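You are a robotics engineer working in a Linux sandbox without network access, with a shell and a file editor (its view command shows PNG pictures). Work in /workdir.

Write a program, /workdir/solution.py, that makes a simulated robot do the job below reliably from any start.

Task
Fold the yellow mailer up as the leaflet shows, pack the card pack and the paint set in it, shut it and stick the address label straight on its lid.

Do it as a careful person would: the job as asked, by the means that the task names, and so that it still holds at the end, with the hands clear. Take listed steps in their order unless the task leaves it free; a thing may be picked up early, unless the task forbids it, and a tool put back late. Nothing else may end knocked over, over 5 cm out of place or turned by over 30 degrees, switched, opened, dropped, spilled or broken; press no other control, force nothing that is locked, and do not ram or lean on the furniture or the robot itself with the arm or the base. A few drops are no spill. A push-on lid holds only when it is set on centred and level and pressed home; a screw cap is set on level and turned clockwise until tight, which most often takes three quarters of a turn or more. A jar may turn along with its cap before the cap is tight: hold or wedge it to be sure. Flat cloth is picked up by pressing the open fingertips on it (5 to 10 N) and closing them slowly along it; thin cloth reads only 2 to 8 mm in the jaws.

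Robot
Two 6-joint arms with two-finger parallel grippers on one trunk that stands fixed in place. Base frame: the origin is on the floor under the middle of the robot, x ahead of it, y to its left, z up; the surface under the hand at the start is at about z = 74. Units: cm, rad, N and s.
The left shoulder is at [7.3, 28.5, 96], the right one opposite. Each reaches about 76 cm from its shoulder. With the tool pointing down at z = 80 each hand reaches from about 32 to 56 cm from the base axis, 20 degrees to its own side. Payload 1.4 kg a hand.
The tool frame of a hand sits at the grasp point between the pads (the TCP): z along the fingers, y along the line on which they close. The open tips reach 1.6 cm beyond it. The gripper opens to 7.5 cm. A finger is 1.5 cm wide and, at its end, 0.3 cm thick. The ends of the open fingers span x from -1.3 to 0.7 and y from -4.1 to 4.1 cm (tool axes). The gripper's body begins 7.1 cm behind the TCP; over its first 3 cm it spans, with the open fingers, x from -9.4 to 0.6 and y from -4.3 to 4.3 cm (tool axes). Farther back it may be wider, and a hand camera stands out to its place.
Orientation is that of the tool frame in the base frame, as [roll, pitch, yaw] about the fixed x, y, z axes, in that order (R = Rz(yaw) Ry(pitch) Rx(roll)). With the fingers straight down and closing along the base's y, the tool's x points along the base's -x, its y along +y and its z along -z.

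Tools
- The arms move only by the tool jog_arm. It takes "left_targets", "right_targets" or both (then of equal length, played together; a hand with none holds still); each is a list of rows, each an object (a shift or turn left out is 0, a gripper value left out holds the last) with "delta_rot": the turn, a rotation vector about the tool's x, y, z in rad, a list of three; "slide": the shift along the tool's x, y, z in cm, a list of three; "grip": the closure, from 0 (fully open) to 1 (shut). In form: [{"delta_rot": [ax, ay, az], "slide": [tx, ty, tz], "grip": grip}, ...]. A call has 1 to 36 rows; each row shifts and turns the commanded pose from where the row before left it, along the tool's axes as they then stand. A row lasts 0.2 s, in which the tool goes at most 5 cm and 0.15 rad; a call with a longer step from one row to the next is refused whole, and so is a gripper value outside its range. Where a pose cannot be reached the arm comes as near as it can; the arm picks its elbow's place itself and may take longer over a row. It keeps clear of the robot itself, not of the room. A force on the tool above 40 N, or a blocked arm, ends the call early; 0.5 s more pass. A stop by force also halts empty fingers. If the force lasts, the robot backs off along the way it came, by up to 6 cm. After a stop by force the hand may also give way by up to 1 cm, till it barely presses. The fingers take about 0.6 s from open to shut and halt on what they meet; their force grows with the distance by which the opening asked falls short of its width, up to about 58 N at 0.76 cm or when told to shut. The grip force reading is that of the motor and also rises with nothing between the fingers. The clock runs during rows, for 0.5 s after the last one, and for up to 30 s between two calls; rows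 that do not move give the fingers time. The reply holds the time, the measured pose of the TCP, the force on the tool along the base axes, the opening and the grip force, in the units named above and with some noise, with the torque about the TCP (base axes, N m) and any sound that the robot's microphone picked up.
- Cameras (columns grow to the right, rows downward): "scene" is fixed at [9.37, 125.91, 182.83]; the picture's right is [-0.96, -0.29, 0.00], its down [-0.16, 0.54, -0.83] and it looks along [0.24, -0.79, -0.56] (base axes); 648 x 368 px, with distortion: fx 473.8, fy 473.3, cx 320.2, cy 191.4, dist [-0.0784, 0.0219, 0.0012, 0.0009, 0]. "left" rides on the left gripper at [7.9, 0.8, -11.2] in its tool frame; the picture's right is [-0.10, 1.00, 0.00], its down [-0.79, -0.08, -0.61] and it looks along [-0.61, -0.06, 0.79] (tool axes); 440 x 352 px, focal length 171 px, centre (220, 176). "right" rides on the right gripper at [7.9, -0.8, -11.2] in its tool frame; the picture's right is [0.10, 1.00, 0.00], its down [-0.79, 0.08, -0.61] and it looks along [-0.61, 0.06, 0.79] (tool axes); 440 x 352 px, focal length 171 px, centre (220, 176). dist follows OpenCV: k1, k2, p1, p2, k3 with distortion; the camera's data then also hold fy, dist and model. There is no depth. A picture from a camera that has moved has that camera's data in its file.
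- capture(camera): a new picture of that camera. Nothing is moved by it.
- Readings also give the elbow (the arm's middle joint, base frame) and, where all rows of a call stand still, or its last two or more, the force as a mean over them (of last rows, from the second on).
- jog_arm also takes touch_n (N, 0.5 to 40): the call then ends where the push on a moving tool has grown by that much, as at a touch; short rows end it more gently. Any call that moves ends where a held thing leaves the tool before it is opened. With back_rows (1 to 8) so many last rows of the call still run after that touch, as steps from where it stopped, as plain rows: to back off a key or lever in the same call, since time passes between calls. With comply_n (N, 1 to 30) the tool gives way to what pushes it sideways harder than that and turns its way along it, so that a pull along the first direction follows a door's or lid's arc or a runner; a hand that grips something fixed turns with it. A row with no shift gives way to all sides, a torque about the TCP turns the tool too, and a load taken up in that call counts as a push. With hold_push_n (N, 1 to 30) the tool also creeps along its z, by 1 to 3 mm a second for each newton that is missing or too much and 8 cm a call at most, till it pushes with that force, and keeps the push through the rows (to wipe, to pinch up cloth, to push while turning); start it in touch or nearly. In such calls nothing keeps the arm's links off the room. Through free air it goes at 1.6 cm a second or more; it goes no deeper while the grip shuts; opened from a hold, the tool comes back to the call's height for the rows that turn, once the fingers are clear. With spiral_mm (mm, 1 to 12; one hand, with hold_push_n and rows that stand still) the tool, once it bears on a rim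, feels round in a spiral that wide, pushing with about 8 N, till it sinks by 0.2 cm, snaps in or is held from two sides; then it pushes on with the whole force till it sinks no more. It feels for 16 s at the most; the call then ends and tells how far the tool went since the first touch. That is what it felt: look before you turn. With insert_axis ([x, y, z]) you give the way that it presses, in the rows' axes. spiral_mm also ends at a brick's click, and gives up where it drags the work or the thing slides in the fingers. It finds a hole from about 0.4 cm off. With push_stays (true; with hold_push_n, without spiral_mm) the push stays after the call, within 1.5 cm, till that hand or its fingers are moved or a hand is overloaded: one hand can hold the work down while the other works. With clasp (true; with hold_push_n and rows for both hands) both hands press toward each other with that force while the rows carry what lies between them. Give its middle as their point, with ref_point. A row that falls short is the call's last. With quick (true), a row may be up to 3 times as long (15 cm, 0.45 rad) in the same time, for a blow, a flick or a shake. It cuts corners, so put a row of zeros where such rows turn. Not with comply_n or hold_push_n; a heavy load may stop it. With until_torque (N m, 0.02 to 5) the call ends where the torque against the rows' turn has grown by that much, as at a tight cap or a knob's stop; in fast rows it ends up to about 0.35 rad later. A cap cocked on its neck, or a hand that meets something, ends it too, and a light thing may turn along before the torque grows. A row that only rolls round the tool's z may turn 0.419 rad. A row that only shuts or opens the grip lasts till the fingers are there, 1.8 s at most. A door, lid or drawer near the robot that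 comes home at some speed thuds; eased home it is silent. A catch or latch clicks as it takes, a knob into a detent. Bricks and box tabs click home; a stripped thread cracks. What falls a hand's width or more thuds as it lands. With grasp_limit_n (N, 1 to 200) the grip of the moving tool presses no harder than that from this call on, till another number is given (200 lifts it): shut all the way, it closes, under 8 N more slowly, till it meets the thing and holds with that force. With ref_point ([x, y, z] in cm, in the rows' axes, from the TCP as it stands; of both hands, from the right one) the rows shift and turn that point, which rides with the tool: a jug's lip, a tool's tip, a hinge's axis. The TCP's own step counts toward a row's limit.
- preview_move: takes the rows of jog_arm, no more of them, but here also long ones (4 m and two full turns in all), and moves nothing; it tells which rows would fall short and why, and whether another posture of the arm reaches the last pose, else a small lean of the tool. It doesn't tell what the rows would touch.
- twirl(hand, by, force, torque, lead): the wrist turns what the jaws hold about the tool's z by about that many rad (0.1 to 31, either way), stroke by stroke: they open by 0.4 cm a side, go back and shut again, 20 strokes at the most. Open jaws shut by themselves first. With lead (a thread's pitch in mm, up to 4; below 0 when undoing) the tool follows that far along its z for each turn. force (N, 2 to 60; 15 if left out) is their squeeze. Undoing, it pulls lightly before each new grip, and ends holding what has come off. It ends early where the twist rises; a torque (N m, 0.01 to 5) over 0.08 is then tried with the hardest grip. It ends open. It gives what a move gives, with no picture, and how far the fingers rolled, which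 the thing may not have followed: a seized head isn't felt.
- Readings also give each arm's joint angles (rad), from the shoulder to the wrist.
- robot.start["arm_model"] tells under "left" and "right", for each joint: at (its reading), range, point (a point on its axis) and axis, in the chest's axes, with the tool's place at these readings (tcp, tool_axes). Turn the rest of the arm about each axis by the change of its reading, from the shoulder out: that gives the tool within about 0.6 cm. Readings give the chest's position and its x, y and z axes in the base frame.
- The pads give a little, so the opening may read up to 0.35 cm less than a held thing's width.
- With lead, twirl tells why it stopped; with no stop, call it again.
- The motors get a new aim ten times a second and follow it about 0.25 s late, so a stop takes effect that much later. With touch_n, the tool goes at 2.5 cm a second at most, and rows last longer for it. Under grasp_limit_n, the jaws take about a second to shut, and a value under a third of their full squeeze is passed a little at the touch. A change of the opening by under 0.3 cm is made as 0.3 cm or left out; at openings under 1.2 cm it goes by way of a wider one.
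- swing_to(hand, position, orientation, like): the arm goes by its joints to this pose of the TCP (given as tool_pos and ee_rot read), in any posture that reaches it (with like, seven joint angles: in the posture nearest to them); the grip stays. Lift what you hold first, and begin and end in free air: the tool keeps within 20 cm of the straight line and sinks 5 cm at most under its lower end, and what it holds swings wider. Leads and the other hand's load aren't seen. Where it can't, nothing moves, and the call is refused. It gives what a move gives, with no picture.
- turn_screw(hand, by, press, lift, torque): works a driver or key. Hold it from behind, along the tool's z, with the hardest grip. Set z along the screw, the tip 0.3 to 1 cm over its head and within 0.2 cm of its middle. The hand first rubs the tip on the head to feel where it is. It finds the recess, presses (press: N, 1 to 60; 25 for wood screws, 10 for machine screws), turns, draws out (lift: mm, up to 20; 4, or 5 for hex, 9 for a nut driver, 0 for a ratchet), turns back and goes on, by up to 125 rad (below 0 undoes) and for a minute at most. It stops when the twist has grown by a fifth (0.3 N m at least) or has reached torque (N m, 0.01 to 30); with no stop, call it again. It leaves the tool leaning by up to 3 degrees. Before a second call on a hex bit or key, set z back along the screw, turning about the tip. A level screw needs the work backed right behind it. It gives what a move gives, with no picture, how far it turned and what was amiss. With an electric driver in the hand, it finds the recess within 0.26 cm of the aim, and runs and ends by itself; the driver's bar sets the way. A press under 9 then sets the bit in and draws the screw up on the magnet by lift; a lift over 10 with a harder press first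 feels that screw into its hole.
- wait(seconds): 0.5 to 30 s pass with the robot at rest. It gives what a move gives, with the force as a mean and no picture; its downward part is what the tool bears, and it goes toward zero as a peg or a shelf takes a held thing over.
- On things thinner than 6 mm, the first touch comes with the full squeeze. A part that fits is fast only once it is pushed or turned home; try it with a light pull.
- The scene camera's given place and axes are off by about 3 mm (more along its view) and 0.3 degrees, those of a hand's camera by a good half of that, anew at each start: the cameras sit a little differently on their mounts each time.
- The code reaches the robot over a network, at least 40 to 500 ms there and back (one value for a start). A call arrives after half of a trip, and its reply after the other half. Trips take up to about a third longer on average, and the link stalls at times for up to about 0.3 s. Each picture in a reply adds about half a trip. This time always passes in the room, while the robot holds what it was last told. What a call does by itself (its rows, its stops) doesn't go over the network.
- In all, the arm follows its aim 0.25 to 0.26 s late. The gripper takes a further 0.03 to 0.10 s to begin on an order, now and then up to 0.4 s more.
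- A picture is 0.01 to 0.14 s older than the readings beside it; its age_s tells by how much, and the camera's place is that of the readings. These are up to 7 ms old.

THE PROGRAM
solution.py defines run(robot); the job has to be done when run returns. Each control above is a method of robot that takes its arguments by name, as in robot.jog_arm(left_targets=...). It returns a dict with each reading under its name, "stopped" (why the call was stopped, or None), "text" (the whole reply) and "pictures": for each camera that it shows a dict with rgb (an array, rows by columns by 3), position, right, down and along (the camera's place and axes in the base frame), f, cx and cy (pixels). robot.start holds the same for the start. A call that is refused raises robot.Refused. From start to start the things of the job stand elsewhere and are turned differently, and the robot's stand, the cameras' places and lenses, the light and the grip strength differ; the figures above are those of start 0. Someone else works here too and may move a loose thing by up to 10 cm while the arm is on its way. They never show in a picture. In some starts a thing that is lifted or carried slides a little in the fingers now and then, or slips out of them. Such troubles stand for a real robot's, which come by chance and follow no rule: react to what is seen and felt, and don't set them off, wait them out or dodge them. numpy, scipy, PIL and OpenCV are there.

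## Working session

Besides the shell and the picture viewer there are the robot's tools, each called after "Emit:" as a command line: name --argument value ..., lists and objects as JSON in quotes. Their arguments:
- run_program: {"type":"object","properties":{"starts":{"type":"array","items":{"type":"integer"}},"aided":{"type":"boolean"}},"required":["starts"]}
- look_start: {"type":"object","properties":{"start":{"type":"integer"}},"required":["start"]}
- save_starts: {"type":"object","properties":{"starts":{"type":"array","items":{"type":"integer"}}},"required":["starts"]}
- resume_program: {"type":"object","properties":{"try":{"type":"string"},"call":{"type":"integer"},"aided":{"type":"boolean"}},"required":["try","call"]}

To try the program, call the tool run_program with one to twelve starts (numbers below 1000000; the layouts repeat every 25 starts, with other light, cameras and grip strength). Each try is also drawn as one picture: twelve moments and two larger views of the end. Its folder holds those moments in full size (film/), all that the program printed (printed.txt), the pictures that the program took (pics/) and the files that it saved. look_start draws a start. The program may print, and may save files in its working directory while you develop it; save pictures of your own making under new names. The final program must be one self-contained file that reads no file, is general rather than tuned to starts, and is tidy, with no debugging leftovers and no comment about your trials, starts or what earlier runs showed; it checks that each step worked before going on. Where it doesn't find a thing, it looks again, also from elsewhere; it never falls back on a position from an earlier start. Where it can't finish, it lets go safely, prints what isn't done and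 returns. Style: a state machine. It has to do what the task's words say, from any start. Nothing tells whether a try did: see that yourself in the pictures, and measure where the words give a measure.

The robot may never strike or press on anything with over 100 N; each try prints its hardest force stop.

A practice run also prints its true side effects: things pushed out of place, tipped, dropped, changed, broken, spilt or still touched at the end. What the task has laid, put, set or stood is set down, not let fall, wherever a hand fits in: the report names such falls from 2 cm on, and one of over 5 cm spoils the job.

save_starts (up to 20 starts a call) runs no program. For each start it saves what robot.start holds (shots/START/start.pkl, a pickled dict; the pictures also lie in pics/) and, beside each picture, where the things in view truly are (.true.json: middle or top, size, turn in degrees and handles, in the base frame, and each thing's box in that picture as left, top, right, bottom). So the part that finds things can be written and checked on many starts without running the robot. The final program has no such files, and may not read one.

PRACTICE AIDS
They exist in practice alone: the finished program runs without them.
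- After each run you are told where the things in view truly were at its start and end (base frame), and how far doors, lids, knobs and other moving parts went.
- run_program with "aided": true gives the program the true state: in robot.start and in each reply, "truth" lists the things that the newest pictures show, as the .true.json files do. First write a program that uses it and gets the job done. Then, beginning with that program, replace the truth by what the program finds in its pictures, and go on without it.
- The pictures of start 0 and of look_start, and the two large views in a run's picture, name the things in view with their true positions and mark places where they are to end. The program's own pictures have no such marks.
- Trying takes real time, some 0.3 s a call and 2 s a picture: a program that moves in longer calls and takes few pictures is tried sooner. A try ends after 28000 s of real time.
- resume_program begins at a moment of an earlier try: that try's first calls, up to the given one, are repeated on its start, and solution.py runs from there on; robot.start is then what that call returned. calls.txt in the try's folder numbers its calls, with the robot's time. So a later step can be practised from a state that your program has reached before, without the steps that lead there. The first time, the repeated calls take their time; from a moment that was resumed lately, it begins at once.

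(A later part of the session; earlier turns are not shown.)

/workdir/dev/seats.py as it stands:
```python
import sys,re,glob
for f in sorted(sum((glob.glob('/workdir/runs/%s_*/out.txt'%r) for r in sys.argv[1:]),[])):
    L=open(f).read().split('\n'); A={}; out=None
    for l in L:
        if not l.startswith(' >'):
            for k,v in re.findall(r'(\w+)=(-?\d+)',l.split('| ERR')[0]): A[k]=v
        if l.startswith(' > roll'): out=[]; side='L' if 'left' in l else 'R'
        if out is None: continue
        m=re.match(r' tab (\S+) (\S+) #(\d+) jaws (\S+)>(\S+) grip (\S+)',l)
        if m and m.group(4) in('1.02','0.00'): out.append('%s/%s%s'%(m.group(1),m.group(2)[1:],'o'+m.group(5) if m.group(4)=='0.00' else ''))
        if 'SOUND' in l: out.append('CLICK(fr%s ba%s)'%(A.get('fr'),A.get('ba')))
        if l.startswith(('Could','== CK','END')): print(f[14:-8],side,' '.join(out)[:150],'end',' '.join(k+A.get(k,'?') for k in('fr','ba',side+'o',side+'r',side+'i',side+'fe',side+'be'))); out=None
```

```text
truly, at the start (base frame, cm): yellow mailer middle [48.1, -11.2, 74.2], turned -112.0 degrees; card pack middle [39.3, -39.4, 76.0], turned -136.0 degrees; yellow mailer inside top [48.5, -11.4, 74.3], turned -112.0 degrees; paint set middle [45.8, -47.0, 76.0], turned -143.0 degrees; address label middle [44.7, 23.5, 81.5], turned -79.0 degrees; yellow mailer right inner wall middle [40.8, -28.9, 74.1], turned to -0.0 degrees (shut 90.0, open 0.0); yellow mailer right wall top middle [42.1, -25.8, 74.2], turned to -0.0 degrees (shut 90.0, open 0.0); yellow mailer right front ear middle [35.5, -18.6, 74.2], turned to -0.0 degrees (shut 90.0, open 0.0); yellow mailer right outer wall middle [43.4, -22.7, 74.2], turned to 0.0 degrees (shut 90.0, open 0.0); small goods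 board middle [42.6, -43.2, 74.6], turned -140.0 degrees; yellow mailer front wall middle [39.8, -7.9, 74.2], turned to -0.0 degrees (shut 90.0, open 0.0); yellow mailer left front ear middle [44.3, 2.8, 74.2], turned to -0.0 degrees (shut 90.0, open 0.0); yellow mailer right back ear middle [51.8, -25.3, 74.1], turned to 0.0 degrees (shut 90.0, open 0.0); yellow mailer left outer wall middle [52.8, 0.2, 74.2], turned to -0.0 degrees (shut 90.0, open 0.0); yellow mailer left wall top middle [54.1, 3.4, 74.2], turned to -0.0 degrees (shut 90.0, open 0.0); yellow mailer right lid wing middle [60.6, -27.7, 74.1], turned to 0.0 degrees (shut 90.0, open 0.0)
truly, at the end (base frame, cm): address label middle [43.7, -6.5, 80.2], turned -79.0 degrees; yellow mailer right wall top middle [45.4, -15.7, 80.3], turned to 86.9 degrees (shut 90.0, open 0.0); label feeder middle [48.4, 24.3, 77.7], turned -79.0 degrees; yellow mailer right outer wall middle [45.5, -16.1, 77.2], turned to 89.6 degrees (shut 90.0, open 0.0); yellow mailer right inner wall middle [45.3, -15.4, 77.3], turned to 92.4 degrees (shut 90.0, open 0.0); small goods board middle [42.6, -43.4, 74.5], turned -140.0 degrees; folded painting t-shirt middle [47.0, 46.5, 77.1], turned -89.0 degrees; yellow mailer front wall middle [37.9, -8.0, 77.2], turned to 89.3 degrees (shut 90.0, open 0.0); yellow mailer lid middle [43.7, -6.9, 80.0], turned to 91.2 degrees (shut 90.0, open 0.0); folded painting t-shirt middle [48.0, 46.9, 75.0], turned -91.0 degrees; yellow mailer left wall top middle [42.0, 2.0, 80.3], turned to 90.2 degrees (shut 90.0, open 0.0); yellow mailer back wall middle [49.4, -5.8, 77.2], turned to 91.1 degrees (shut 90.0, open 0.0); yellow mailer left outer wall middle [42.0, 2.3, 77.2], turned to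 89.6 degrees (shut 90.0, open 0.0); yellow mailer left inner wall middle [42.1, 1.6, 77.2], turned to 89.1 degrees (shut 90.0, open 0.0); yellow mailer left lid wing middle [42.2, 1.0, 77.8], turned to 94.0 degrees (shut 90.0, open 0.0)
truly, parts that move: yellow mailer right inner wall turns from 90 (shut) to 0 (open) degrees: -0 at the start, -0.2 to 140.3 on the way, 92.4 at the end; yellow mailer right wall top turns from 90 (shut) to 0 (open) degrees: -0 at the start, -2.2 to 88.9 on the way, 86.9 at the end; yellow mailer right front ear turns from 90 (shut) to 0 (open) degrees: -0 at the start, -22 to 168.6 on the way, 89.5 at the end; yellow mailer right outer wall turns from 90 (shut) to 0 (open) degrees: 0 at the start, -0.3 to 90.6 on the way, 89.6 at the end; yellow mailer front wall turns from 90 (shut) to 0 (open) degrees: -0 at the start, -0 to 144.6 on the way, 89.3 at the end; yellow mailer left front ear turns from 90 (shut) to 0 (open) degrees: -0 at the start, -22 to 158.9 on the way, 89.5 at the end; yellow mailer right back ear turns from 90 (shut) to 0 (open) degrees: 0 at the start, 0 to 168.2 on the way, 89.5 at the end; yellow mailer left outer wall turns from 90 (shut) to 0 (open) degrees: -0 at the start, -0.2 to 101.8 on the way, 89.6 at the end
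END None

start 103: the program ran to its end; ended at 1276 s after 710 calls; force stops 0; side effects: none; picture: runs/077_start103/film.png
truly, at the start (base frame, cm): yellow mailer middle [36.5, -7.1, 74.1], turned -32.0 degrees; card pack middle [33.6, -36.0, 76.0], turned -171.0 degrees; yellow mailer inside top [36.7, -6.8, 74.3], turned -32.0 degrees; paint set middle [34.4, -45.9, 76.0], turned -178.0 degrees; address label middle [35.0, 31.7, 81.5], turned -122.0 degrees; label feeder middle [38.2, 29.6, 77.7], turned -122.0 degrees; folded painting t-shirt middle [37.0, 51.5, 77.1], turned -89.0 degrees; folded painting t-shirt middle [38.0, 51.9, 75.0], turned -91.0 degrees; small goods board middle [34.0, -41.0, 74.5], turned -175.0 degrees; yellow mailer right front ear middle [41.8, -20.7, 74.1], turned to -0.0 degrees (shut 90.0, open 0.0); yellow mailer front wall middle [31.8, -14.7, 74.1], turned to 0.0 degrees (shut 90.0, open 0.0); yellow mailer right outer wall middle [47.1, -13.6, 74.1], turned to -0.0 degrees (shut 90.0, open 0.0); yellow mailer left front ear middle [22.0, -8.5, 74.1], turned to -0.0 degrees (shut 90.0, open 0.0); yellow mailer right wall top middle [49.9, -15.4, 74.1], turned to 0.0 degrees (shut 90.0, open 0.0); yellow mailer left lid wing middle [37.0, 13.6, 74.1], turned to 0.0 degrees (shut 90.0, open 0.0); yellow mailer right inner wall middle [52.8, -17.1, 74.1], turned to 0.0 degrees (shut 90.0, open 0.0)
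truly, at the end (base frame, cm): yellow mailer middle [42.6, -0.5, 74.1], turned -107.0 degrees; address label middle [42.2, -0.5, 80.2], turned -108.0 degrees; label feeder middle [38.2, 29.6, 77.7], turned -122.0 degrees; small goods board middle [34.0, -41.0, 74.5], turned -175.0 degrees; yellow mailer right wall top middle [40.0, -9.2, 80.3], turned to 86.9 degrees (shut 90.0, open 0.0); folded painting t-shirt middle [37.0, 51.5, 77.1], turned -89.0 degrees; yellow mailer right outer wall middle [39.9, -9.5, 77.2], turned to 89.6 degrees (shut 90.0, open 0.0); yellow mailer right inner wall middle [40.1, -8.8, 77.3], turned to 92.5 degrees (shut 90.0, open 0.0); folded painting t-shirt middle [38.0, 51.9, 75.0], turned -91.0 degrees; yellow mailer left wall top middle [45.3, 8.1, 80.3], turned to 81.4 degrees (shut 90.0, open 0.0); yellow mailer left outer wall middle [45.4, 8.4, 77.2], turned to 89.6 degrees (shut 90.0, open 0.0); yellow mailer left inner wall middle [45.2, 7.7, 77.4], turned to 97.8 degrees (shut 90.0, open 0.0); yellow mailer front wall middle [37.0, 1.2, 77.2], turned to 89.3 degrees (shut 90.0, open 0.0); yellow mailer lid middle [42.7, -0.5, 80.0], turned to 91.2 degrees (shut 90.0, open 0.0); blue ringed brush middle [57.0, -46.2, 76.1], turned -90.0 degrees; red ringed brush middle [57.0, -49.3, 76.1], turned -90.0 degrees
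truly, parts that move: yellow mailer right front ear turns from 90 (shut) to 0 (open) degrees: -0 at the start, -18.6 to 172 on the way, 89.5 at the end; yellow mailer front wall turns from 90 (shut) to 0 (open) degrees: 0 at the start, 0 to 143.3 on the way, 89.3 at the end; yellow mailer right outer wall turns from 90 (shut) to 0 (open) degrees: -0 at the start, -0.2 to 90.6 on the way, 89.6 at the end; yellow mailer left front ear turns from 90 (shut) to 0 (open) degrees: -0 at the start, -18.6 to 161.7 on the way, 89.5 at the end; yellow mailer right wall top turns from 90 (shut) to 0 (open) degrees: 0 at the start, -2.1 to 90.6 on the way, 86.9 at the end; yellow mailer left lid wing turns from 90 (shut) to 0 (open) degrees: 0 at the start, 0 to 157.6 on the way, 89 at the end; yellow mailer right inner wall turns from 90 (shut) to 0 (open) degrees: 0 at the start, 0 to 140.1 on the way, 92.5 at the end; yellow mailer left back ear turns from 90 (shut) to 0 (open) degrees: 0 at the start, 0 to 163.3 on the way, 89.5 at the end
END None

start 104: the program ran to its end; ended at 1377 s after 771 calls; force stops 1, the hardest at 40 N; side effects: none; picture: runs/077_start104/film.png
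truly, at the start (base frame, cm): yellow mailer middle [36.9, -1.1, 74.1], turned -111.0 degrees; card pack middle [43.5, -38.3, 76.0], turned 16.0 degrees; yellow mailer inside top [37.3, -1.2, 74.3], turned -111.0 degrees; paint set middle [41.5, -28.5, 76.0], turned 9.0 degrees; address label middle [46.2, 36.0, 81.5], turned -122.0 degrees; yellow mailer left front ear middle [32.8, 12.9, 74.1], turned to -0.0 degrees (shut 90.0, open 0.0); yellow mailer left outer wall middle [41.4, 10.5, 74.1], turned to -0.0 degrees (shut 90.0, open 0.0); yellow mailer front wall middle [28.6, 2.1, 74.1], turned to 0.0 degrees (shut 90.0, open 0.0); yellow mailer left wall top middle [42.6, 13.7, 74.1], turned to 0.0 degrees (shut 90.0, open 0.0); yellow mailer left inner wall middle [43.8, 16.8, 74.1], turned to 0.0 degrees (shut 90.0, open 0.0); yellow mailer right wall top middle [31.2, -15.8, 74.1], turned to 0.0 degrees (shut 90.0, open 0.0); yellow mailer right outer wall middle [32.4, -12.7, 74.1], turned to -0.0 degrees (shut 90.0, open 0.0); yellow mailer right inner wall middle [30.0, -18.9, 74.1], turned to 0.0 degrees (shut 90.0, open 0.0); yellow mailer right front ear middle [24.5, -8.7, 74.1], turned to -0.0 degrees (shut 90.0, open 0.0); yellow mailer left back ear middle [49.3, 6.6, 74.1], turned to 0.0 degrees (shut 90.0, open 0.0); yellow mailer right back ear middle [41.0, -15.1, 74.1], turned to 0.0 degrees (shut 90.0, open 0.0)
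truly, at the end (base frame, cm): address label middle [43.6, -0.6, 80.2], turned -101.0 degrees; small goods board middle [42.5, -33.4, 74.5], turned 12.0 degrees; label feeder middle [49.5, 34.0, 77.7], turned -122.0 degrees; yellow mailer right wall top middle [41.9, -9.9, 80.3], turned to 86.0 degrees (shut 90.0, open 0.0); yellow mailer right outer wall middle [41.9, -10.2, 77.2], turned to 89.6 degrees (shut 90.0, open 0.0); yellow mailer left wall top middle [45.8, 7.8, 80.3], turned to 87.4 degrees (shut 90.0, open 0.0); yellow mailer right inner wall middle [42.0, -9.5, 77.3], turned to 93.3 degrees (shut 90.0, open 0.0); yellow mailer left outer wall middle [45.9, 8.1, 77.2], turned to 89.6 degrees (shut 90.0, open 0.0); yellow mailer left inner wall middle [45.7, 7.4, 77.3], turned to 91.9 degrees (shut 90.0, open 0.0); folded painting t-shirt middle [42.0, 56.5, 77.1], turned -89.0 degrees; yellow mailer front wall middle [38.1, 0.2, 77.2], turned to 89.3 degrees (shut 90.0, open 0.0); folded painting t-shirt middle [43.0, 57.0, 75.0], turned -91.0 degrees; yellow mailer lid middle [43.9, -1.1, 80.0], turned to 91.2 degrees (shut 90.0, open 0.0); blue ringed brush middle [62.0, -41.2, 76.1], turned -90.0 degrees; red ringed brush middle [62.0, -44.3, 76.1], turned -90.0 degrees; yellow ringed brush middle [62.0, -47.4, 76.1], turned -90.0 degrees
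truly, parts that move: yellow mailer left front ear turns from 90 (shut) to 0 (open) degrees: -0 at the start, -27.2 to 167.4 on the way, 89.5 at the end; yellow mailer left outer wall turns from 90 (shut) to 0 (open) degrees: -0 at the start, -0.2 to 90.6 on the way, 89.6 at the end; yellow mailer front wall turns from 90 (shut) to 0 (open) degrees: 0 at the start, 0 to 146.4 on the way, 89.3 at the end; yellow mailer left wall top turns from 90 (shut) to 0 (open) degrees: 0 at the start, -2.1 to 89.5 on the way, 87.4 at the end; yellow mailer left inner wall turns from 90 (shut) to 0 (open) degrees: 0 at the start, 0 to 140.5 on the way, 91.9 at the end; yellow mailer right wall top turns from 90 (shut) to 0 (open) degrees: 0 at the start, -2 to 90.6 on the way, 86 at the end; yellow mailer right outer wall turns from 90 (shut) to 0 (open) degrees: -0 at the start, -0.6 to 102.5 on the way, 89.6 at the end; yellow mailer right inner wall turns from 90 (shut) to 0 (open) degrees: 0 at the start, -6.4 to 137.5 on the way, 93.3 at the end
END None

start 105: the program ran to its end; ended at 1018 s after 640 calls; force stops 0; side effects: none; picture: runs/077_start105/film.png
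truly, at the start (base frame, cm): yellow mailer middle [43.7, -10.3, 74.1], turned -114.0 degrees; card pack middle [47.5, -42.8, 76.0], turned -72.0 degrees; yellow mailer inside top [44.1, -10.4, 74.3], turned -114.0 degrees; paint set middle [57.3, -40.4, 76.0], turned -79.0 degrees; address label middle [48.3, 19.3, 81.5], turned -87.0 degrees; yellow mailer front wall middle [35.6, -6.6, 74.1], turned to 0.0 degrees (shut 90.0, open 0.0); yellow mailer left front ear middle [40.4, 3.9, 74.1], turned to -0.0 degrees (shut 90.0, open 0.0); yellow mailer right front ear middle [30.9, -17.3, 74.1], turned to -0.0 degrees (shut 90.0, open 0.0); yellow mailer left outer wall middle [48.8, 1.0, 74.1], turned to -0.0 degrees (shut 90.0, open 0.0); yellow mailer left wall top middle [50.2, 4.1, 74.1], turned to 0.0 degrees (shut 90.0, open 0.0); yellow mailer left inner wall middle [51.5, 7.2, 74.1], turned to 0.0 degrees (shut 90.0, open 0.0); yellow mailer right outer wall middle [38.6, -21.6, 74.1], turned to -0.0 degrees (shut 90.0, open 0.0); label feeder middle [52.1, 19.5, 77.7], turned -87.0 degrees; yellow mailer right wall top middle [37.2, -24.7, 74.1], turned to 0.0 degrees (shut 90.0, open 0.0); yellow mailer left back ear middle [56.5, -3.3, 74.1], turned to 0.0 degrees (shut 90.0, open 0.0); yellow mailer back wall middle [51.9, -13.9, 74.1], turned to -0.0 degrees (shut 90.0, open 0.0)
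truly, at the end (base frame, cm): address label middle [45.3, -6.6, 80.2], turned -90.0 degrees; yellow mailer right wall top middle [44.6, -15.7, 80.3], turned to 87.7 degrees (shut 90.0, open 0.0); folded painting t-shirt middle [47.0, 41.5, 77.1], turned -89.0 degrees; yellow mailer right outer wall middle [44.6, -16.0, 77.2], turned to 89.6 degrees (shut 90.0, open 0.0); yellow mailer right inner wall middle [44.6, -15.3, 77.3], turned to 91.7 degrees (shut 90.0, open 0.0); folded painting t-shirt middle [48.0, 41.9, 75.0], turned -91.0 degrees; label feeder middle [52.1, 19.5, 77.7], turned -87.0 degrees; yellow mailer front wall middle [38.7, -6.7, 77.2], turned to 89.3 degrees (shut 90.0, open 0.0); yellow mailer lid middle [44.7, -6.7, 80.0], turned to 91.2 degrees (shut 90.0, open 0.0); small goods board middle [52.4, -41.6, 74.5], turned -77.0 degrees; yellow mailer left wall top middle [44.7, 2.3, 80.3], turned to 90.3 degrees (shut 90.0, open 0.0); yellow mailer left outer wall middle [44.7, 2.7, 77.2], turned to 89.5 degrees (shut 90.0, open 0.0); yellow mailer left inner wall middle [44.7, 1.9, 77.2], turned to 89.1 degrees (shut 90.0, open 0.0)
truly, parts that move: yellow mailer front wall turns from 90 (shut) to 0 (open) degrees: 0 at the start, 0 to 143.8 on the way, 89.3 at the end; yellow mailer left front ear turns from 90 (shut) to 0 (open) degrees: -0 at the start, -19.8 to 160.1 on the way, 89.5 at the end; yellow mailer right front ear turns from 90 (shut) to 0 (open) degrees: -0 at the start, -19.8 to 172 on the way, 89.5 at the end; yellow mailer left outer wall turns from 90 (shut) to 0 (open) degrees: -0 at the start, -0.2 to 102.6 on the way, 89.5 at the end; yellow mailer left wall top turns from 90 (shut) to 0 (open) degrees: 0 at the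 start, -2.3 to 93.1 on the way, 90.3 at the end; yellow mailer left inner wall turns from 90 (shut) to 0 (open) degrees: 0 at the start, 0 to 137.9 on the way, 89.1 at the end; yellow mailer right outer wall turns from 90 (shut) to 0 (open) degrees: -0 at the start, -0.2 to 90.5 on the way, 89.6 at the end; yellow mailer right wall top turns from 90 (shut) to 0 (open) degrees: 0 at the start, -2.1 to 90.4 on the way, 87.7 at the end
END None

start 106: the program ran to its end; ended at 1240 s after 777 calls; force stops 0; side effects: none; picture: runs/077_start106/film.png
truly, at the start (base frame, cm): yellow mailer middle [39.2, -15.2, 74.2], turned -58.0 degrees; card pack middle [56.7, -36.1, 76.1], turned 108.0 degrees; yellow mailer inside top [39.5, -15.0, 74.3], turned -58.0 degrees; paint set middle [46.9, -38.5, 76.1], turned 101.0 degrees; address label middle [40.2, 25.4, 81.5], turned -115.0 degrees; yellow mailer right front ear middle [37.8, -29.7, 74.1], turned to -0.0 degrees (shut 90.0, open 0.0); yellow mailer front wall middle [31.6, -19.9, 74.1], turned to 0.0 degrees (shut 90.0, open 0.0); yellow mailer left inner wall middle [29.1, 1.1, 74.2], turned to -0.0 degrees (shut 90.0, open 0.0); yellow mailer left wall top middle [30.9, -1.7, 74.2], turned to -0.0 degrees (shut 90.0, open 0.0); yellow mailer left outer wall middle [32.7, -4.6, 74.2], turned to -0.0 degrees (shut 90.0, open 0.0); yellow mailer right outer wall middle [45.7, -25.7, 74.2], turned to 0.0 degrees (shut 90.0, open 0.0); yellow mailer right wall top middle [47.5, -28.6, 74.2], turned to -0.0 degrees (shut 90.0, open 0.0); yellow mailer left back ear middle [40.6, -0.6, 74.2], turned to 0.0 degrees (shut 90.0, open 0.0); yellow mailer left front ear middle [25.6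, -9.9, 74.1], turned to -0.0 degrees (shut 90.0, open 0.0); yellow mailer right inner wall middle [49.3, -31.4, 74.1], turned to -0.0 degrees (shut 90.0, open 0.0); small goods board middle [51.8, -37.3, 74.6], turned 104.0 degrees
truly, at the end (base frame, cm): address label middle [46.0, -4.1, 80.2], turned -89.0 degrees; label feeder middle [43.7, 23.8, 77.7], turned -115.0 degrees; folded painting t-shirt middle [42.0, 46.5, 77.1], turned -89.0 degrees; yellow mailer right wall top middle [45.3, -13.4, 80.3], turned to 80.4 degrees (shut 90.0, open 0.0); yellow mailer right outer wall middle [45.3, -13.8, 77.2], turned to 89.6 degrees (shut 90.0, open 0.0); folded painting t-shirt middle [43.0, 46.9, 75.0], turned -91.0 degrees; yellow mailer right inner wall middle [45.3, -13.1, 77.4], turned to 98.8 degrees (shut 90.0, open 0.0); small goods board middle [50.8, -38.1, 74.5], turned 110.0 degrees; yellow mailer left wall top middle [45.2, 4.6, 80.2], turned to 92.5 degrees (shut 90.0, open 0.0); yellow mailer front wall middle [39.3, -4.4, 77.2], turned to 89.3 degrees (shut 90.0, open 0.0); yellow mailer lid middle [45.3, -4.4, 80.0], turned to 91.2 degrees (shut 90.0, open 0.0); yellow mailer left outer wall middle [45.2, 4.9, 77.2], turned to 89.6 degrees (shut 90.0, open 0.0); yellow mailer left inner wall middle [45.2, 4.2, 77.2], turned to 86.9 degrees (shut 90.0, open 0.0); blue ringed brush middle [62.0, -51.2, 76.1], turned -90.0 degrees; red ringed brush middle [62.0, -54.4, 76.1], turned -90.0 degrees; yellow ringed brush middle [62.0, -57.4, 76.1], turned -90.0 degrees
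truly, parts that move: yellow mailer right front ear turns from 90 (shut) to 0 (open) degrees: -0 at the start, -20.3 to 172 on the way, 89.5 at the end; yellow mailer front wall turns from 90 (shut) to 0 (open) degrees: 0 at the start, 0 to 144 on the way, 89.3 at the end; yellow mailer left inner wall turns from 90 (shut) to 0 (open) degrees: -0 at the start, -5.3 to 137.9 on the way, 86.9 at the end; yellow mailer left wall top turns from 90 (shut) to 0 (open) degrees: -0 at the start, -2.2 to 94 on the way, 92.5 at the end; yellow mailer left outer wall turns from 90 (shut) to 0 (open) degrees: -0 at the start, -0.2 to 102.1 on the way, 89.6 at the end; yellow mailer right outer wall turns from 90 (shut) to 0 (open) degrees: 0 at the start, -2.5 to 90.6 on the way, 89.6 at the end; yellow mailer right wall top turns from 90 (shut) to 0 (open) degrees: -0 at the start, -2.2 to 90.2 on the way, 80.4 at the end; yellow mailer left back ear turns from 90 (shut) to 0 (open) degrees: 0 at the start, 0 to 162.4 on the way, 89.5 at the end
END None

start 107: the program ran to its end; ended at 1110 s after 690 calls; force stops 0; side effects: none; picture: runs/077_start107/film.png
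truly, at the start (base frame, cm): yellow mailer middle [40.0, -17.0, 74.1], turned -70.0 degrees; card pack middle [38.1, -46.6, 76.0], turned -113.0 degrees; yellow mailer inside top [40.3, -16.8, 74.3], turned -70.0 degrees; paint set middle [47.0, -51.1, 76.0], turned -120.0 degrees; address label middle [51.3, 18.1, 81.5], turned -102.0 degrees; yellow mailer left inner wall middle [33.6, 1.1, 74.1], turned to 0.0 degrees (shut 90.0, open 0.0); yellow mailer left wall top middle [34.7, -2.1, 74.1], turned to 0.0 degrees (shut 90.0, open 0.0); yellow mailer left front ear middle [27.8, -9.0, 74.1], turned to -0.0 degrees (shut 90.0, open 0.0); yellow mailer left outer wall middle [35.8, -5.3, 74.1], turned to -0.0 degrees (shut 90.0, open 0.0); yellow mailer left back ear middle [44.4, -3.1, 74.1], turned to 0.0 degrees (shut 90.0, open 0.0); yellow mailer front wall middle [31.6, -19.9, 74.1], turned to 0.0 degrees (shut 90.0, open 0.0); yellow mailer right front ear middle [35.6, -30.8, 74.1], turned to -0.0 degrees (shut 90.0, open 0.0); yellow mailer back wall middle [48.4, -13.9, 74.1], turned to -0.0 degrees (shut 90.0, open 0.0); yellow mailer right outer wall middle [44.1, -28.6, 74.1], turned to -0.0 degrees (shut 90.0, open 0.0); yellow mailer left lid wing middle [53.3, -1.1, 74.1], turned to 0.0 degrees (shut 90.0, open 0.0); yellow mailer right wall top middle [45.3, -31.8, 74.1], turned to 0.0 degrees (shut 90.0, open 0.0)
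truly, at the end (base frame, cm): address label middle [45.2, -9.1, 80.2], turned -91.0 degrees; yellow mailer right wall top middle [44.5, -18.4, 80.3], turned to 87.7 degrees (shut 90.0, open 0.0); yellow mailer right outer wall middle [44.5, -18.7, 77.2], turned to 89.6 degrees (shut 90.0, open 0.0); yellow mailer right inner wall middle [44.5, -18.0, 77.3], turned to 91.6 degrees (shut 90.0, open 0.0); folded painting t-shirt middle [47.0, 41.6, 77.1], turned -89.0 degrees; folded painting t-shirt middle [48.0, 42.0, 75.0], turned -91.0 degrees; yellow mailer front wall middle [38.8, -9.3, 77.2], turned to 89.3 degrees (shut 90.0, open 0.0); yellow mailer lid middle [44.7, -9.4, 80.0], turned to 91.2 degrees (shut 90.0, open 0.0); small goods board middle [42.6, -48.8, 74.5], turned -117.0 degrees; label feeder middle [55.1, 17.2, 77.7], turned -102.0 degrees; yellow mailer left wall top middle [44.9, -0.4, 80.2], turned to 91.1 degrees (shut 90.0, open 0.0); yellow mailer left outer wall middle [44.9, 0.0, 77.2], turned to 89.6 degrees (shut 90.0, open 0.0); yellow mailer left inner wall middle [44.9, -0.7, 77.2], turned to 88.2 degrees (shut 90.0, open 0.0)
truly, parts that move: yellow mailer left inner wall turns from 90 (shut) to 0 (open) degrees: 0 at the start, 0 to 136.1 on the way, 88.2 at the end; yellow mailer left wall top turns from 90 (shut) to 0 (open) degrees: 0 at the start, -1.9 to 93.8 on the way, 91.1 at the end; yellow mailer left front ear turns from 90 (shut) to 0 (open) degrees: -0 at the start, -21.4 to 158.8 on the way, 89.5 at the end; yellow mailer left outer wall turns from 90 (shut) to 0 (open) degrees: -0 at the start, -0.2 to 101.6 on the way, 89.6 at the end; yellow mailer left back ear turns from 90 (shut) to 0 (open) degrees: 0 at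 the start, 0 to 165 on the way, 89.5 at the end; yellow mailer front wall turns from 90 (shut) to 0 (open) degrees: 0 at the start, 0 to 144.4 on the way, 89.3 at the end; yellow mailer right front ear turns from 90 (shut) to 0 (open) degrees: -0 at the start, -21.4 to 171.9 on the way, 89.5 at the end; yellow mailer back wall turns from 90 (shut) to 0 (open) degrees: -0 at the start, -1.1 to 92.3 on the way, 91.1 at the end
END None
```

```bash
cd /workdir; grep "Could not" runs/077_*/out.txt | sed 's/runs.077_//; s/.out.txt//' | cut -c1-200; for d in runs/077_*; do echo -n "${d#runs/077_}: "; grep NOTICE $d/out.txt | tail -1 | cut -c1-150; done; python3 dev/seats.py 077 | cut -c1-200 | head -30
```

```text
start102:Could not make room to crease: a flap does not come off the table.
start102:Could not press the label down: a pose was out of reach.
start104:Could not crease the right inner wall: a flap does not come off the table.
start106:Could not raise the back wall: no room to pinch a flap.
start106:Could not raise the back wall: no room to pinch a flap.
start107:Could not roll the first side wall over: the mailer does not look as it should.
start96:Could not pack the paint set: a pose was out of reach.
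start99:Could not pack the card pack: stopped in row 2 (right hand): the held thing left the tool; the commanded pose is now the measured one.
start100:  NOTICE #657 label True true 43.7 -6.6 -91 z80.2 off 0.15 -0.33 2.8° dz0.1 in box frame -0.32 0.69 0.4°
start101:  NOTICE #673 label True true 45.5 1.1 -85 z80.2 off -0.10 -0.47 -1.6° dz0.1 in box frame -0.44 0.84 1.5°
start102:  NOTICE #734 label True true 42.4 -7.3 -79 z80.2 off 0.01 -0.33 1.3° dz0.1 in box frame -0.39 0.07 0.5°
start103:  NOTICE #710 label True true 42.0 -0.9 -109 z80.2 off 0.08 -0.02 0.8° dz0.1 in box frame 0.12 -0.38 -1.0°
start104:  NOTICE #771 label True true 42.3 -0.0 -100 z80.2 off 0.27 -0.14 0.6° dz0.1 in box frame -0.42 -0.40 1.5°
start105:  NOTICE #640 label True true 44.9 -5.8 -90 z80.2 off 0.26 -0.26 4.1° dz0.1 in box frame -0.10 0.70 0.3°
start106:  NOTICE #777 label True true 44.6 -3.9 -88 z80.2 off 0.38 -0.36 4.8° dz0.1 in box frame -0.30 0.80 0.7°
start107:  NOTICE #690 label True true 44.3 -8.3 -90 z80.2 off 0.09 -0.03 2.9° dz0.1 in box frame -0.31 0.49 0.3°
start96:  NOTICE #692 label True true 50.5 39.4 -77 z81.5 off 0.01 0.01 -0.1° dz0.0 in box frame -33.21 5.05 21.5°
start97:  NOTICE #694 label True true 45.7 -4.1 -97 z80.2 off -0.21 -0.40 4.4° dz0.1 in box frame -0.38 0.56 0.5°
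start98:  NOTICE #656 label True true 41.8 21.4 -60 z81.5 off 0.16 -0.21 -0.2° dz0.0 in box frame -30.75 3.05 24.2°
start99:  NOTICE #655 label True true 42.2 4.0 -88 z80.2 off -0.20 -0.16 0.1° dz0.1 in box frame 0.20 0.20 0.6°
077_start100 L 8.66/.40 8.69/.31o0.91 8.69/.33 8.71/.21o0.92 CLICK(fr82 ba86) end fr82 ba87 Lo90 Lr90 Li90 Lfe90 Lbe90
077_start100 R 8.45/.32 8.70/.30o0.85 CLICK(fr89 ba87) end fr89 ba89 Ro90 Rr88 Ri91 Rfe90 Rbe90
077_start101 L 8.68/.37 8.69/.36o0.93 8.70/.31 8.70/.30o0.89 8.69/.32 CLICK(fr84 ba84) end fr84 ba86 Lo90 Lr82 Li98 Lfe90 Lbe90
077_start101 R 8.69/.31 CLICK(fr90 ba87) end fr90 ba89 Ro90 Rr84 Ri96 Rfe90 Rbe90
077_start102 L 8.48/.32 8.70/.29o0.86 8.65/.32 CLICK(fr83 ba84) end fr83 ba87 Lo90 Lr81 Li100 Lfe90 Lbe90
077_start102 R 8.40/.32 8.70/.30o0.86 CLICK(fr90 ba87) end fr90 ba89 Ro90 Rr87 Ri92 Rfe90 Rbe90
077_start103 L 8.62/.34 CLICK(fr83 ba84) end fr88 ba86 Lo90 Lr80 Li99 Lfe90 Lbe90
077_start103 R 8.52/.32 8.71/.30o0.85 8.70/.31 8.70/.26o0.86 CLICK(fr90 ba87) end fr90 ba89 Ro90 Rr89 Ri90 Rfe90 Rbe90
077_start104 R 8.55/.32 8.69/.31o0.85 8.65/.32 CLICK(fr84 ba87) end fr84 ba87 Ro90 Rr81 Ri99 Rfe90 Rbe90
077_start104 L 8.53/.32 8.70/.30o0.85 8.53/.32 8.70/.30o0.85 8.30/.32 8.69/.29o0.85 CLICK(fr90 ba87) end fr90 ba89 Lo90 Lr88 Li91 Lfe90 Lbe90
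077_start105 L 8.62/.34 CLICK(fr82 ba84) end fr82 ba86 Lo90 Lr86 Li94 Lfe90 Lbe90
077_start105 R 8.50/.32 8.70/.23o0.86 CLICK(fr90 ba87) end fr90 ba89 Ro90 Rr89 Ri90 Rfe90 Rbe90
077_start106 L 8.52/.32 8.70/.28o0.86 CLICK(fr82 ba84) end fr82 ba88 Lo90 Lr88 Li91 Lfe90 Lbe90
077_start106 R 8.67/.33 CLICK(fr90 ba88) end fr90 ba89 Ro90 Rr81 Ri98 Rfe90 Rbe90
077_start107 L  end fr83 ba84 Lo46 Lr-2 Li28 Lfe86 Lbe89
077_start107 L 8.70/.31 CLICK(fr83 ba86) end fr84 ba87 Lo90 Lr86 Li93 Lfe90 Lbe89
077_start107 R 8.51/.32 8.70/.27o0.87 CLICK(fr90 ba87) end fr90 ba89 Ro90 Rr89 Ri91 Rfe90 Rbe90
077_start96 R 8.57/.32 8.70/.31o0.87 8.70/.31 CLICK(fr84 ba87) end fr84 ba87 Ro90 Rr82 Ri98 Rfe90 Rbe91
077_start96 L 8.42/.32 8.70/.30o0.87 CLICK(fr90 ba87) end fr90 ba89 Lo90 Lr89 Li90 Lfe90 Lbe90
077_start97 L 8.69/.39 8.70/.39o0.90 8.70/.31 8.70/.30o0.90 CLICK(fr84 ba88) end fr84 ba88 Lo90 Lr90 Li90 Lfe90 Lbe90
077_start97 R 8.53/.32 8.71/.29o0.84 CLICK(fr89 ba88) end fr89 ba89 Ro90 Rr88 Ri91 Rfe90 Rbe90
077_start98 L 8.50/.32 8.69/.30o0.85 8.65/.31 CLICK(fr84 ba84) end fr84 ba87 Lo90 Lr83 Li97 Lfe90 Lbe90
077_start98 R 8.70/.31 8.70/.26o0.86 CLICK(fr90 ba87) end fr90 ba89 Ro90 Rr88 Ri91 Rfe90 Rbe90
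077_start99 R 8.70/.33 CLICK(fr84 ba87) end fr84 ba87 Ro90 Rr79 Ri100 Rfe90 Rbe90
077_start99 L 8.58/.32 CLICK(fr90 ba87) end fr90 ba89 Lo90 Lr80 Li99 Lfe90 Lbe90
```

View /workdir/runs/077_start104/film.png

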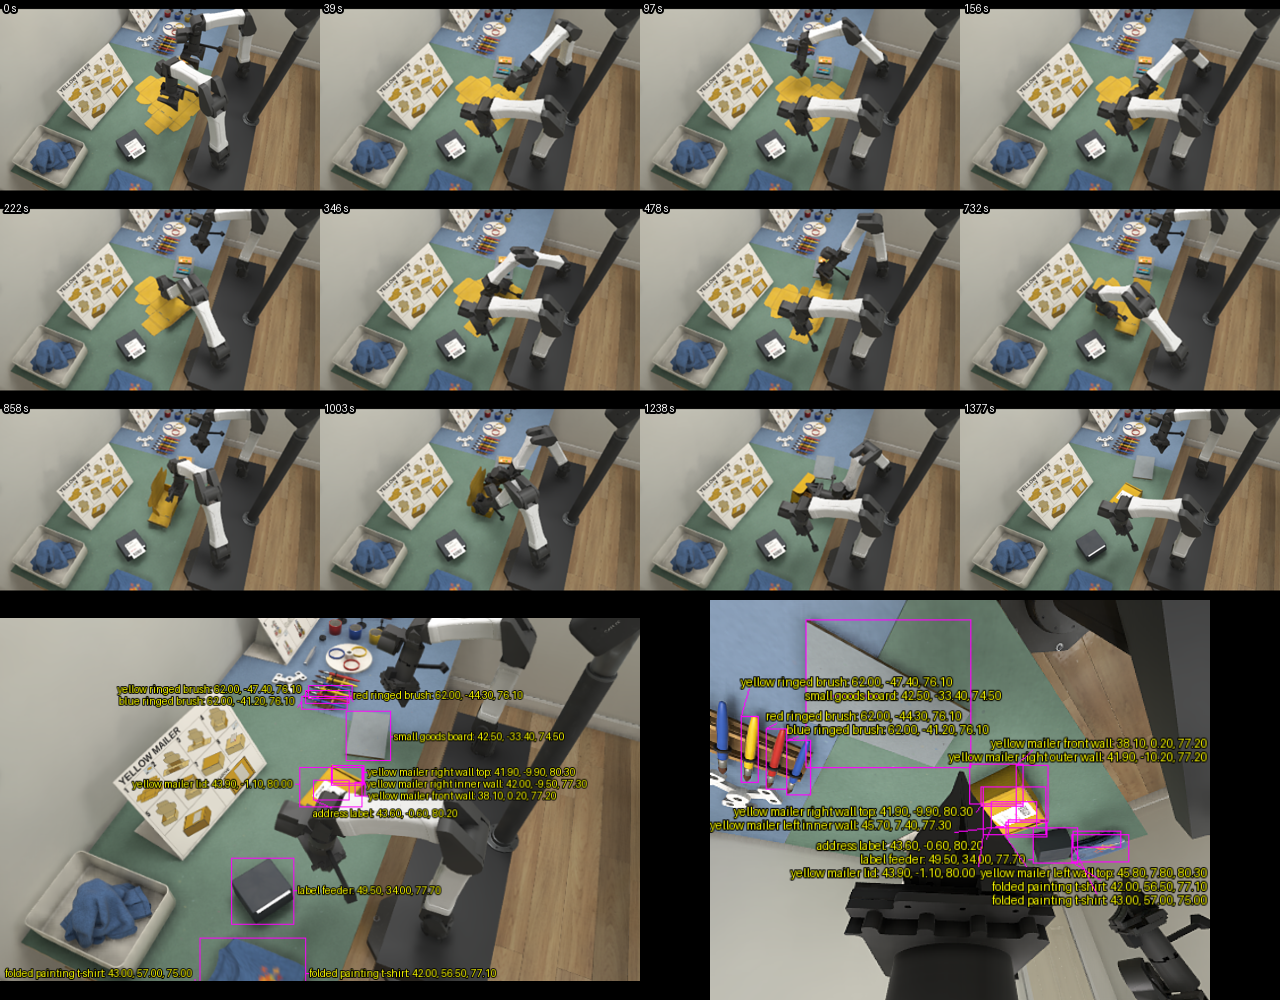

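```bash
cd /workdir; for s in 96 99 107; do echo "--- $s"; grep -n -B9 -A7 "Could not" runs/077_start$s/out.txt | cut -c1-210; done
```

```text
--- 96
530- > take the paint set right (xy 1.1 -0.0 yaw -0 tilt 34, xy -1.1 0.0 yaw 180 tilt 34) cost 2.1 k3 Lr/finger7:0.7 table/cam:5.4
531-#577 1069s r [32.3 19.4 6.2] m[0.09 -0.43 -0.89] 0.5° F [0 -2 -0] o7.51 
532- LOOK #579 1069s cpu0.2 fit 0.43 off -0.47 0.07 2.0° |  | ERR  
533- NOTICE #579 paint set True true 54.7 -24.2 -92 z75.1 off -0.59 -0.01 0.4° dz0.0 in box frame 29.23 19.94 4.5°
534-#580 1072s r [30 18.7 4.3] m[-0.05 -0.05 0.09] 0.5° F [0 3 -0] o7.51 |box 0.5 -0.1 -0.1 -2° t0 
535-#581 1074s r [29.9 19 2.5] m[-0.13 0.23 0.73] 0.3° F [1 0 1] o7.51 |box 0.5 -0.1 -0.1 -2° t0 
536- tab nan nan #582 jaws 0.00>4.90 grip 30 Fz 2  
537-#584 1079s r [30 18.7 5.3] m[-0.05 -0.13 0.01] 1.0° F [1 6 -1] o4.90 |box 0.5 -0.1 -0.1 -2° t0 
538-#585 1082s r [24.5 22.6 28.8] m[27.99 25.85 18.86] 84.2° F [0 1 -1] o4.90 |box 0.5 -0.1 -0.1 -2° t0 a pose was out of reach
539:Could not pack the paint set: a pose was out of reach.
540-  SOUND #586 heard: thud
541-#586 1084s r [30.3 19.3 6.3] m[0.31 0.55 1.07] 1.7° F [-0 2 1] o4.90 |box 0.5 -0.1 -0.1 -2° t0 
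542-#587 1085s r [30.3 19.2 5.3] m[0.32 0.41 1.09] 1.7° F [-1 1 1] o4.90 |box 0.5 -0.1 -0.1 -2° t0 
543-#588 1086s r [30.1 18.8 4.4] m[0.05 -0 0.16] 0.4° F [-0 -2 0] o4.90 |box 0.5 -0.1 -0.1 -2° t0 
544-#589 1089s r [30 18.8 1.8] m[0 -0.03 0.07] 0.4° F [1 2 4] o0.00 |box 0.5 -0.1 -0.1 -2° t0 
545- tab nan nan #590 jaws 0.90>0.99 grip 0 Fz 4  
546-#591 1094s r [33.9 19 11.3] m[0 0.04 -0.27] 0.5° F [0 6 1] o0.99 |box 0.5 -0.1 -0.1 -2° t0 
--- 99
445- > take the card pack right (xy 1.1 -0.1 yaw 4 tilt 34, xy -1.1 0.1 yaw -176 tilt 34) cost 1.8 k3 Ri/finger7:1.6 table/cam:5.5
446-#487 880s r [40.5 -7 7.4] m[0.12 0.06 0.11] 0.5° F [1 2 -1] o7.49 
447- LOOK #489 880s cpu0.2 fit 0.43 off -0.18 0.06 -0.2° |  | ERR  
448- NOTICE #489 card pack True true 37.3 -37.1 10 z75.1 off 0.29 0.24 -179.1° dz0.0 in box frame 40.49 -4.00 98.2°
449-#490 882s r [40.6 -3.8 4.5] m[0.13 0.04 0.07] 0.6° F [-1 -3 1] o7.49 
450-#491 883s r [40.5 -3.8 4.4] m[0.04 0.05 -0.03] 0.4° F [-0 -0 2] o7.49 
451-#492 885s r [40.4 -3.7 2.1] m[0 0.1 0.14] 0.3° F [1 -0 2] o7.49 
452- tab nan nan #493 jaws 0.00>5.61 grip 27 Fz 1  
453-#495 891s r [40.4 -3.8 5.4] m[-0.05 0.02 -0.04] 0.2° F [-0 0 1] o0.79 stopped in row 2 (right hand): the held thing left the tool; the commanded 
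454:Could not pack the card pack: stopped in row 2 (right hand): the held thing left the tool; the commanded pose is now the measured one.
455-#496 893s r [33.2 -9.9 19.4] m[0.16 -0.17 -0.03] 0.1° F [1 -2 -2] o0.00 
456- LOOK #498 893s cpu0.3 fit 0.40 off -0.20 -0.06 -0.2° |  | ERR  
457- NOTICE #498 paint set True true 36.2 -27.1 3 z75.1 off 0.17 0.34 -179.6° dz0.0 in box frame 30.43 -5.00 90.7°
458- NOTICE #498 label True true 47.1 37.1 -98 z81.5 off -0.03 -0.14 0.4° dz0.0 in box frame -33.41 8.02 -10.3°
459- NOTICE #498 card pack True true 36.8 -37.1 12 z75.1 off 0.27 0.29 179.9° dz0.0 in box frame 40.44 -4.80 99.7°
460-== CK 498 make room to pack t=893 Ri=96 fr=90 Rr=84 Ro=90 Lfe=90 Rfe=90 Lo=90 Rbe=90 Lr=80 Li=99 ba=89 Lbe=90
461- EFFORTS 40 4 -88: 0.9
--- 107
305-#352 578s l [-6.9 -6.4 10.3] m[-0.06 -0.04 -0.35] 0.2° F [-1 -1 -2] o3.03 
306-#353 581s l [-38.8 -9.7 19.5] m[0.01 -0.16 0.01] 0.2° F [-1 2 2] o0.03 
307-#354 584s r [9.5 3 3.3] m[0.21 0.39 0.37] 1.1° F [1 0 9] o0.21 lag3.5/0.11 ba=92 
308-#355 585s r [9.4 3.1 3.4] m[0.12 0.59 0.59] 1.2° F [1 -1 15] o0.21 lag7.6/0.26 
309-== CK 355 roll the first side wall over t=585 Li=28 Lfe=86 Lo=46 Lbe=89 fr=83 Rfe=-7 ba=92 Ri=68 Rbe=84
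310-#356 586s r [9.6 3.6 3.7] m[0.27 0.66 0.38] 1.9° F [0 1 7] o0.21 lag6.1/0.22 ba=84 
311- > roll a side wall left (35, 50) cost 0.7 k7 Lfe/cam:2.3 other:4.0
312-#357 590s l [-20.5 -2.5 9.1] m[-0.05 -0.08 -0.09] 0.2° F [0 1 2] o2.07 
313- LOOK #359 590s cpu2.7 fit -0.15 -0.14 off -0.24 0.18 0.3° | fr=83 ba=84 Rfe=-7 Rbe=85 Ri=68 Lo=46 Li=28 | ERR  
314:Could not roll the first side wall over: the mailer does not look as it should.
315-#360 594s r [9.7 4 4 ] m[0.09 0.37 0.28] 0.9° F [0 1 -1] o3.00 Rbe=73 ba=43 |box 0.5 -0.8 -0.1 2° t0 
316-#361 596s r [10 -1.6 8.4] m[-0.06 0.11 0.08] 0.4° F [-0 2 -2] o3.00 |box 0.5 -0.8 -0.1 2° t0 
317-#362 599s l [-38.7 -9.5 19.4] m[0.08 -0 -0.07] 0.4° F [1 -0 -1] o0.00 |box 0.5 -0.8 -0.1 2° t0 
318-#363 602s r [20.5 -9.5 19.7] m[0.04 -0.08 0.21] 0.1° F [-0 -1 -1] o0.00 |box 0.5 -0.8 -0.1 2° t0 
319- LOOK #365 602s cpu1.5 fit 0.38 off 0.17 0.15 0.2° | fr=82 Rfe=-7 Rbe=72 Ri=68 Li=28 | ERR  ?Rbe10 ?Lfe12 ?Lbe12 
320-#366 607s l [-19.4 4.9 11.5] m[0.05 0.38 0.05] 0.7° F [-1 -5 -0] o0.00 
321- LOOK #367 607s cpu3.2 fit 0.34 off 0.13 0.09 0.1° | fr=82 ba=43 Rfe=-7 Rbe=72 Ri=68 Lfe=86 Lbe=89 Lo=46 Li=28 | ERR Lfe 84>95(86) ?Rbe10 ?Lfe12 
```

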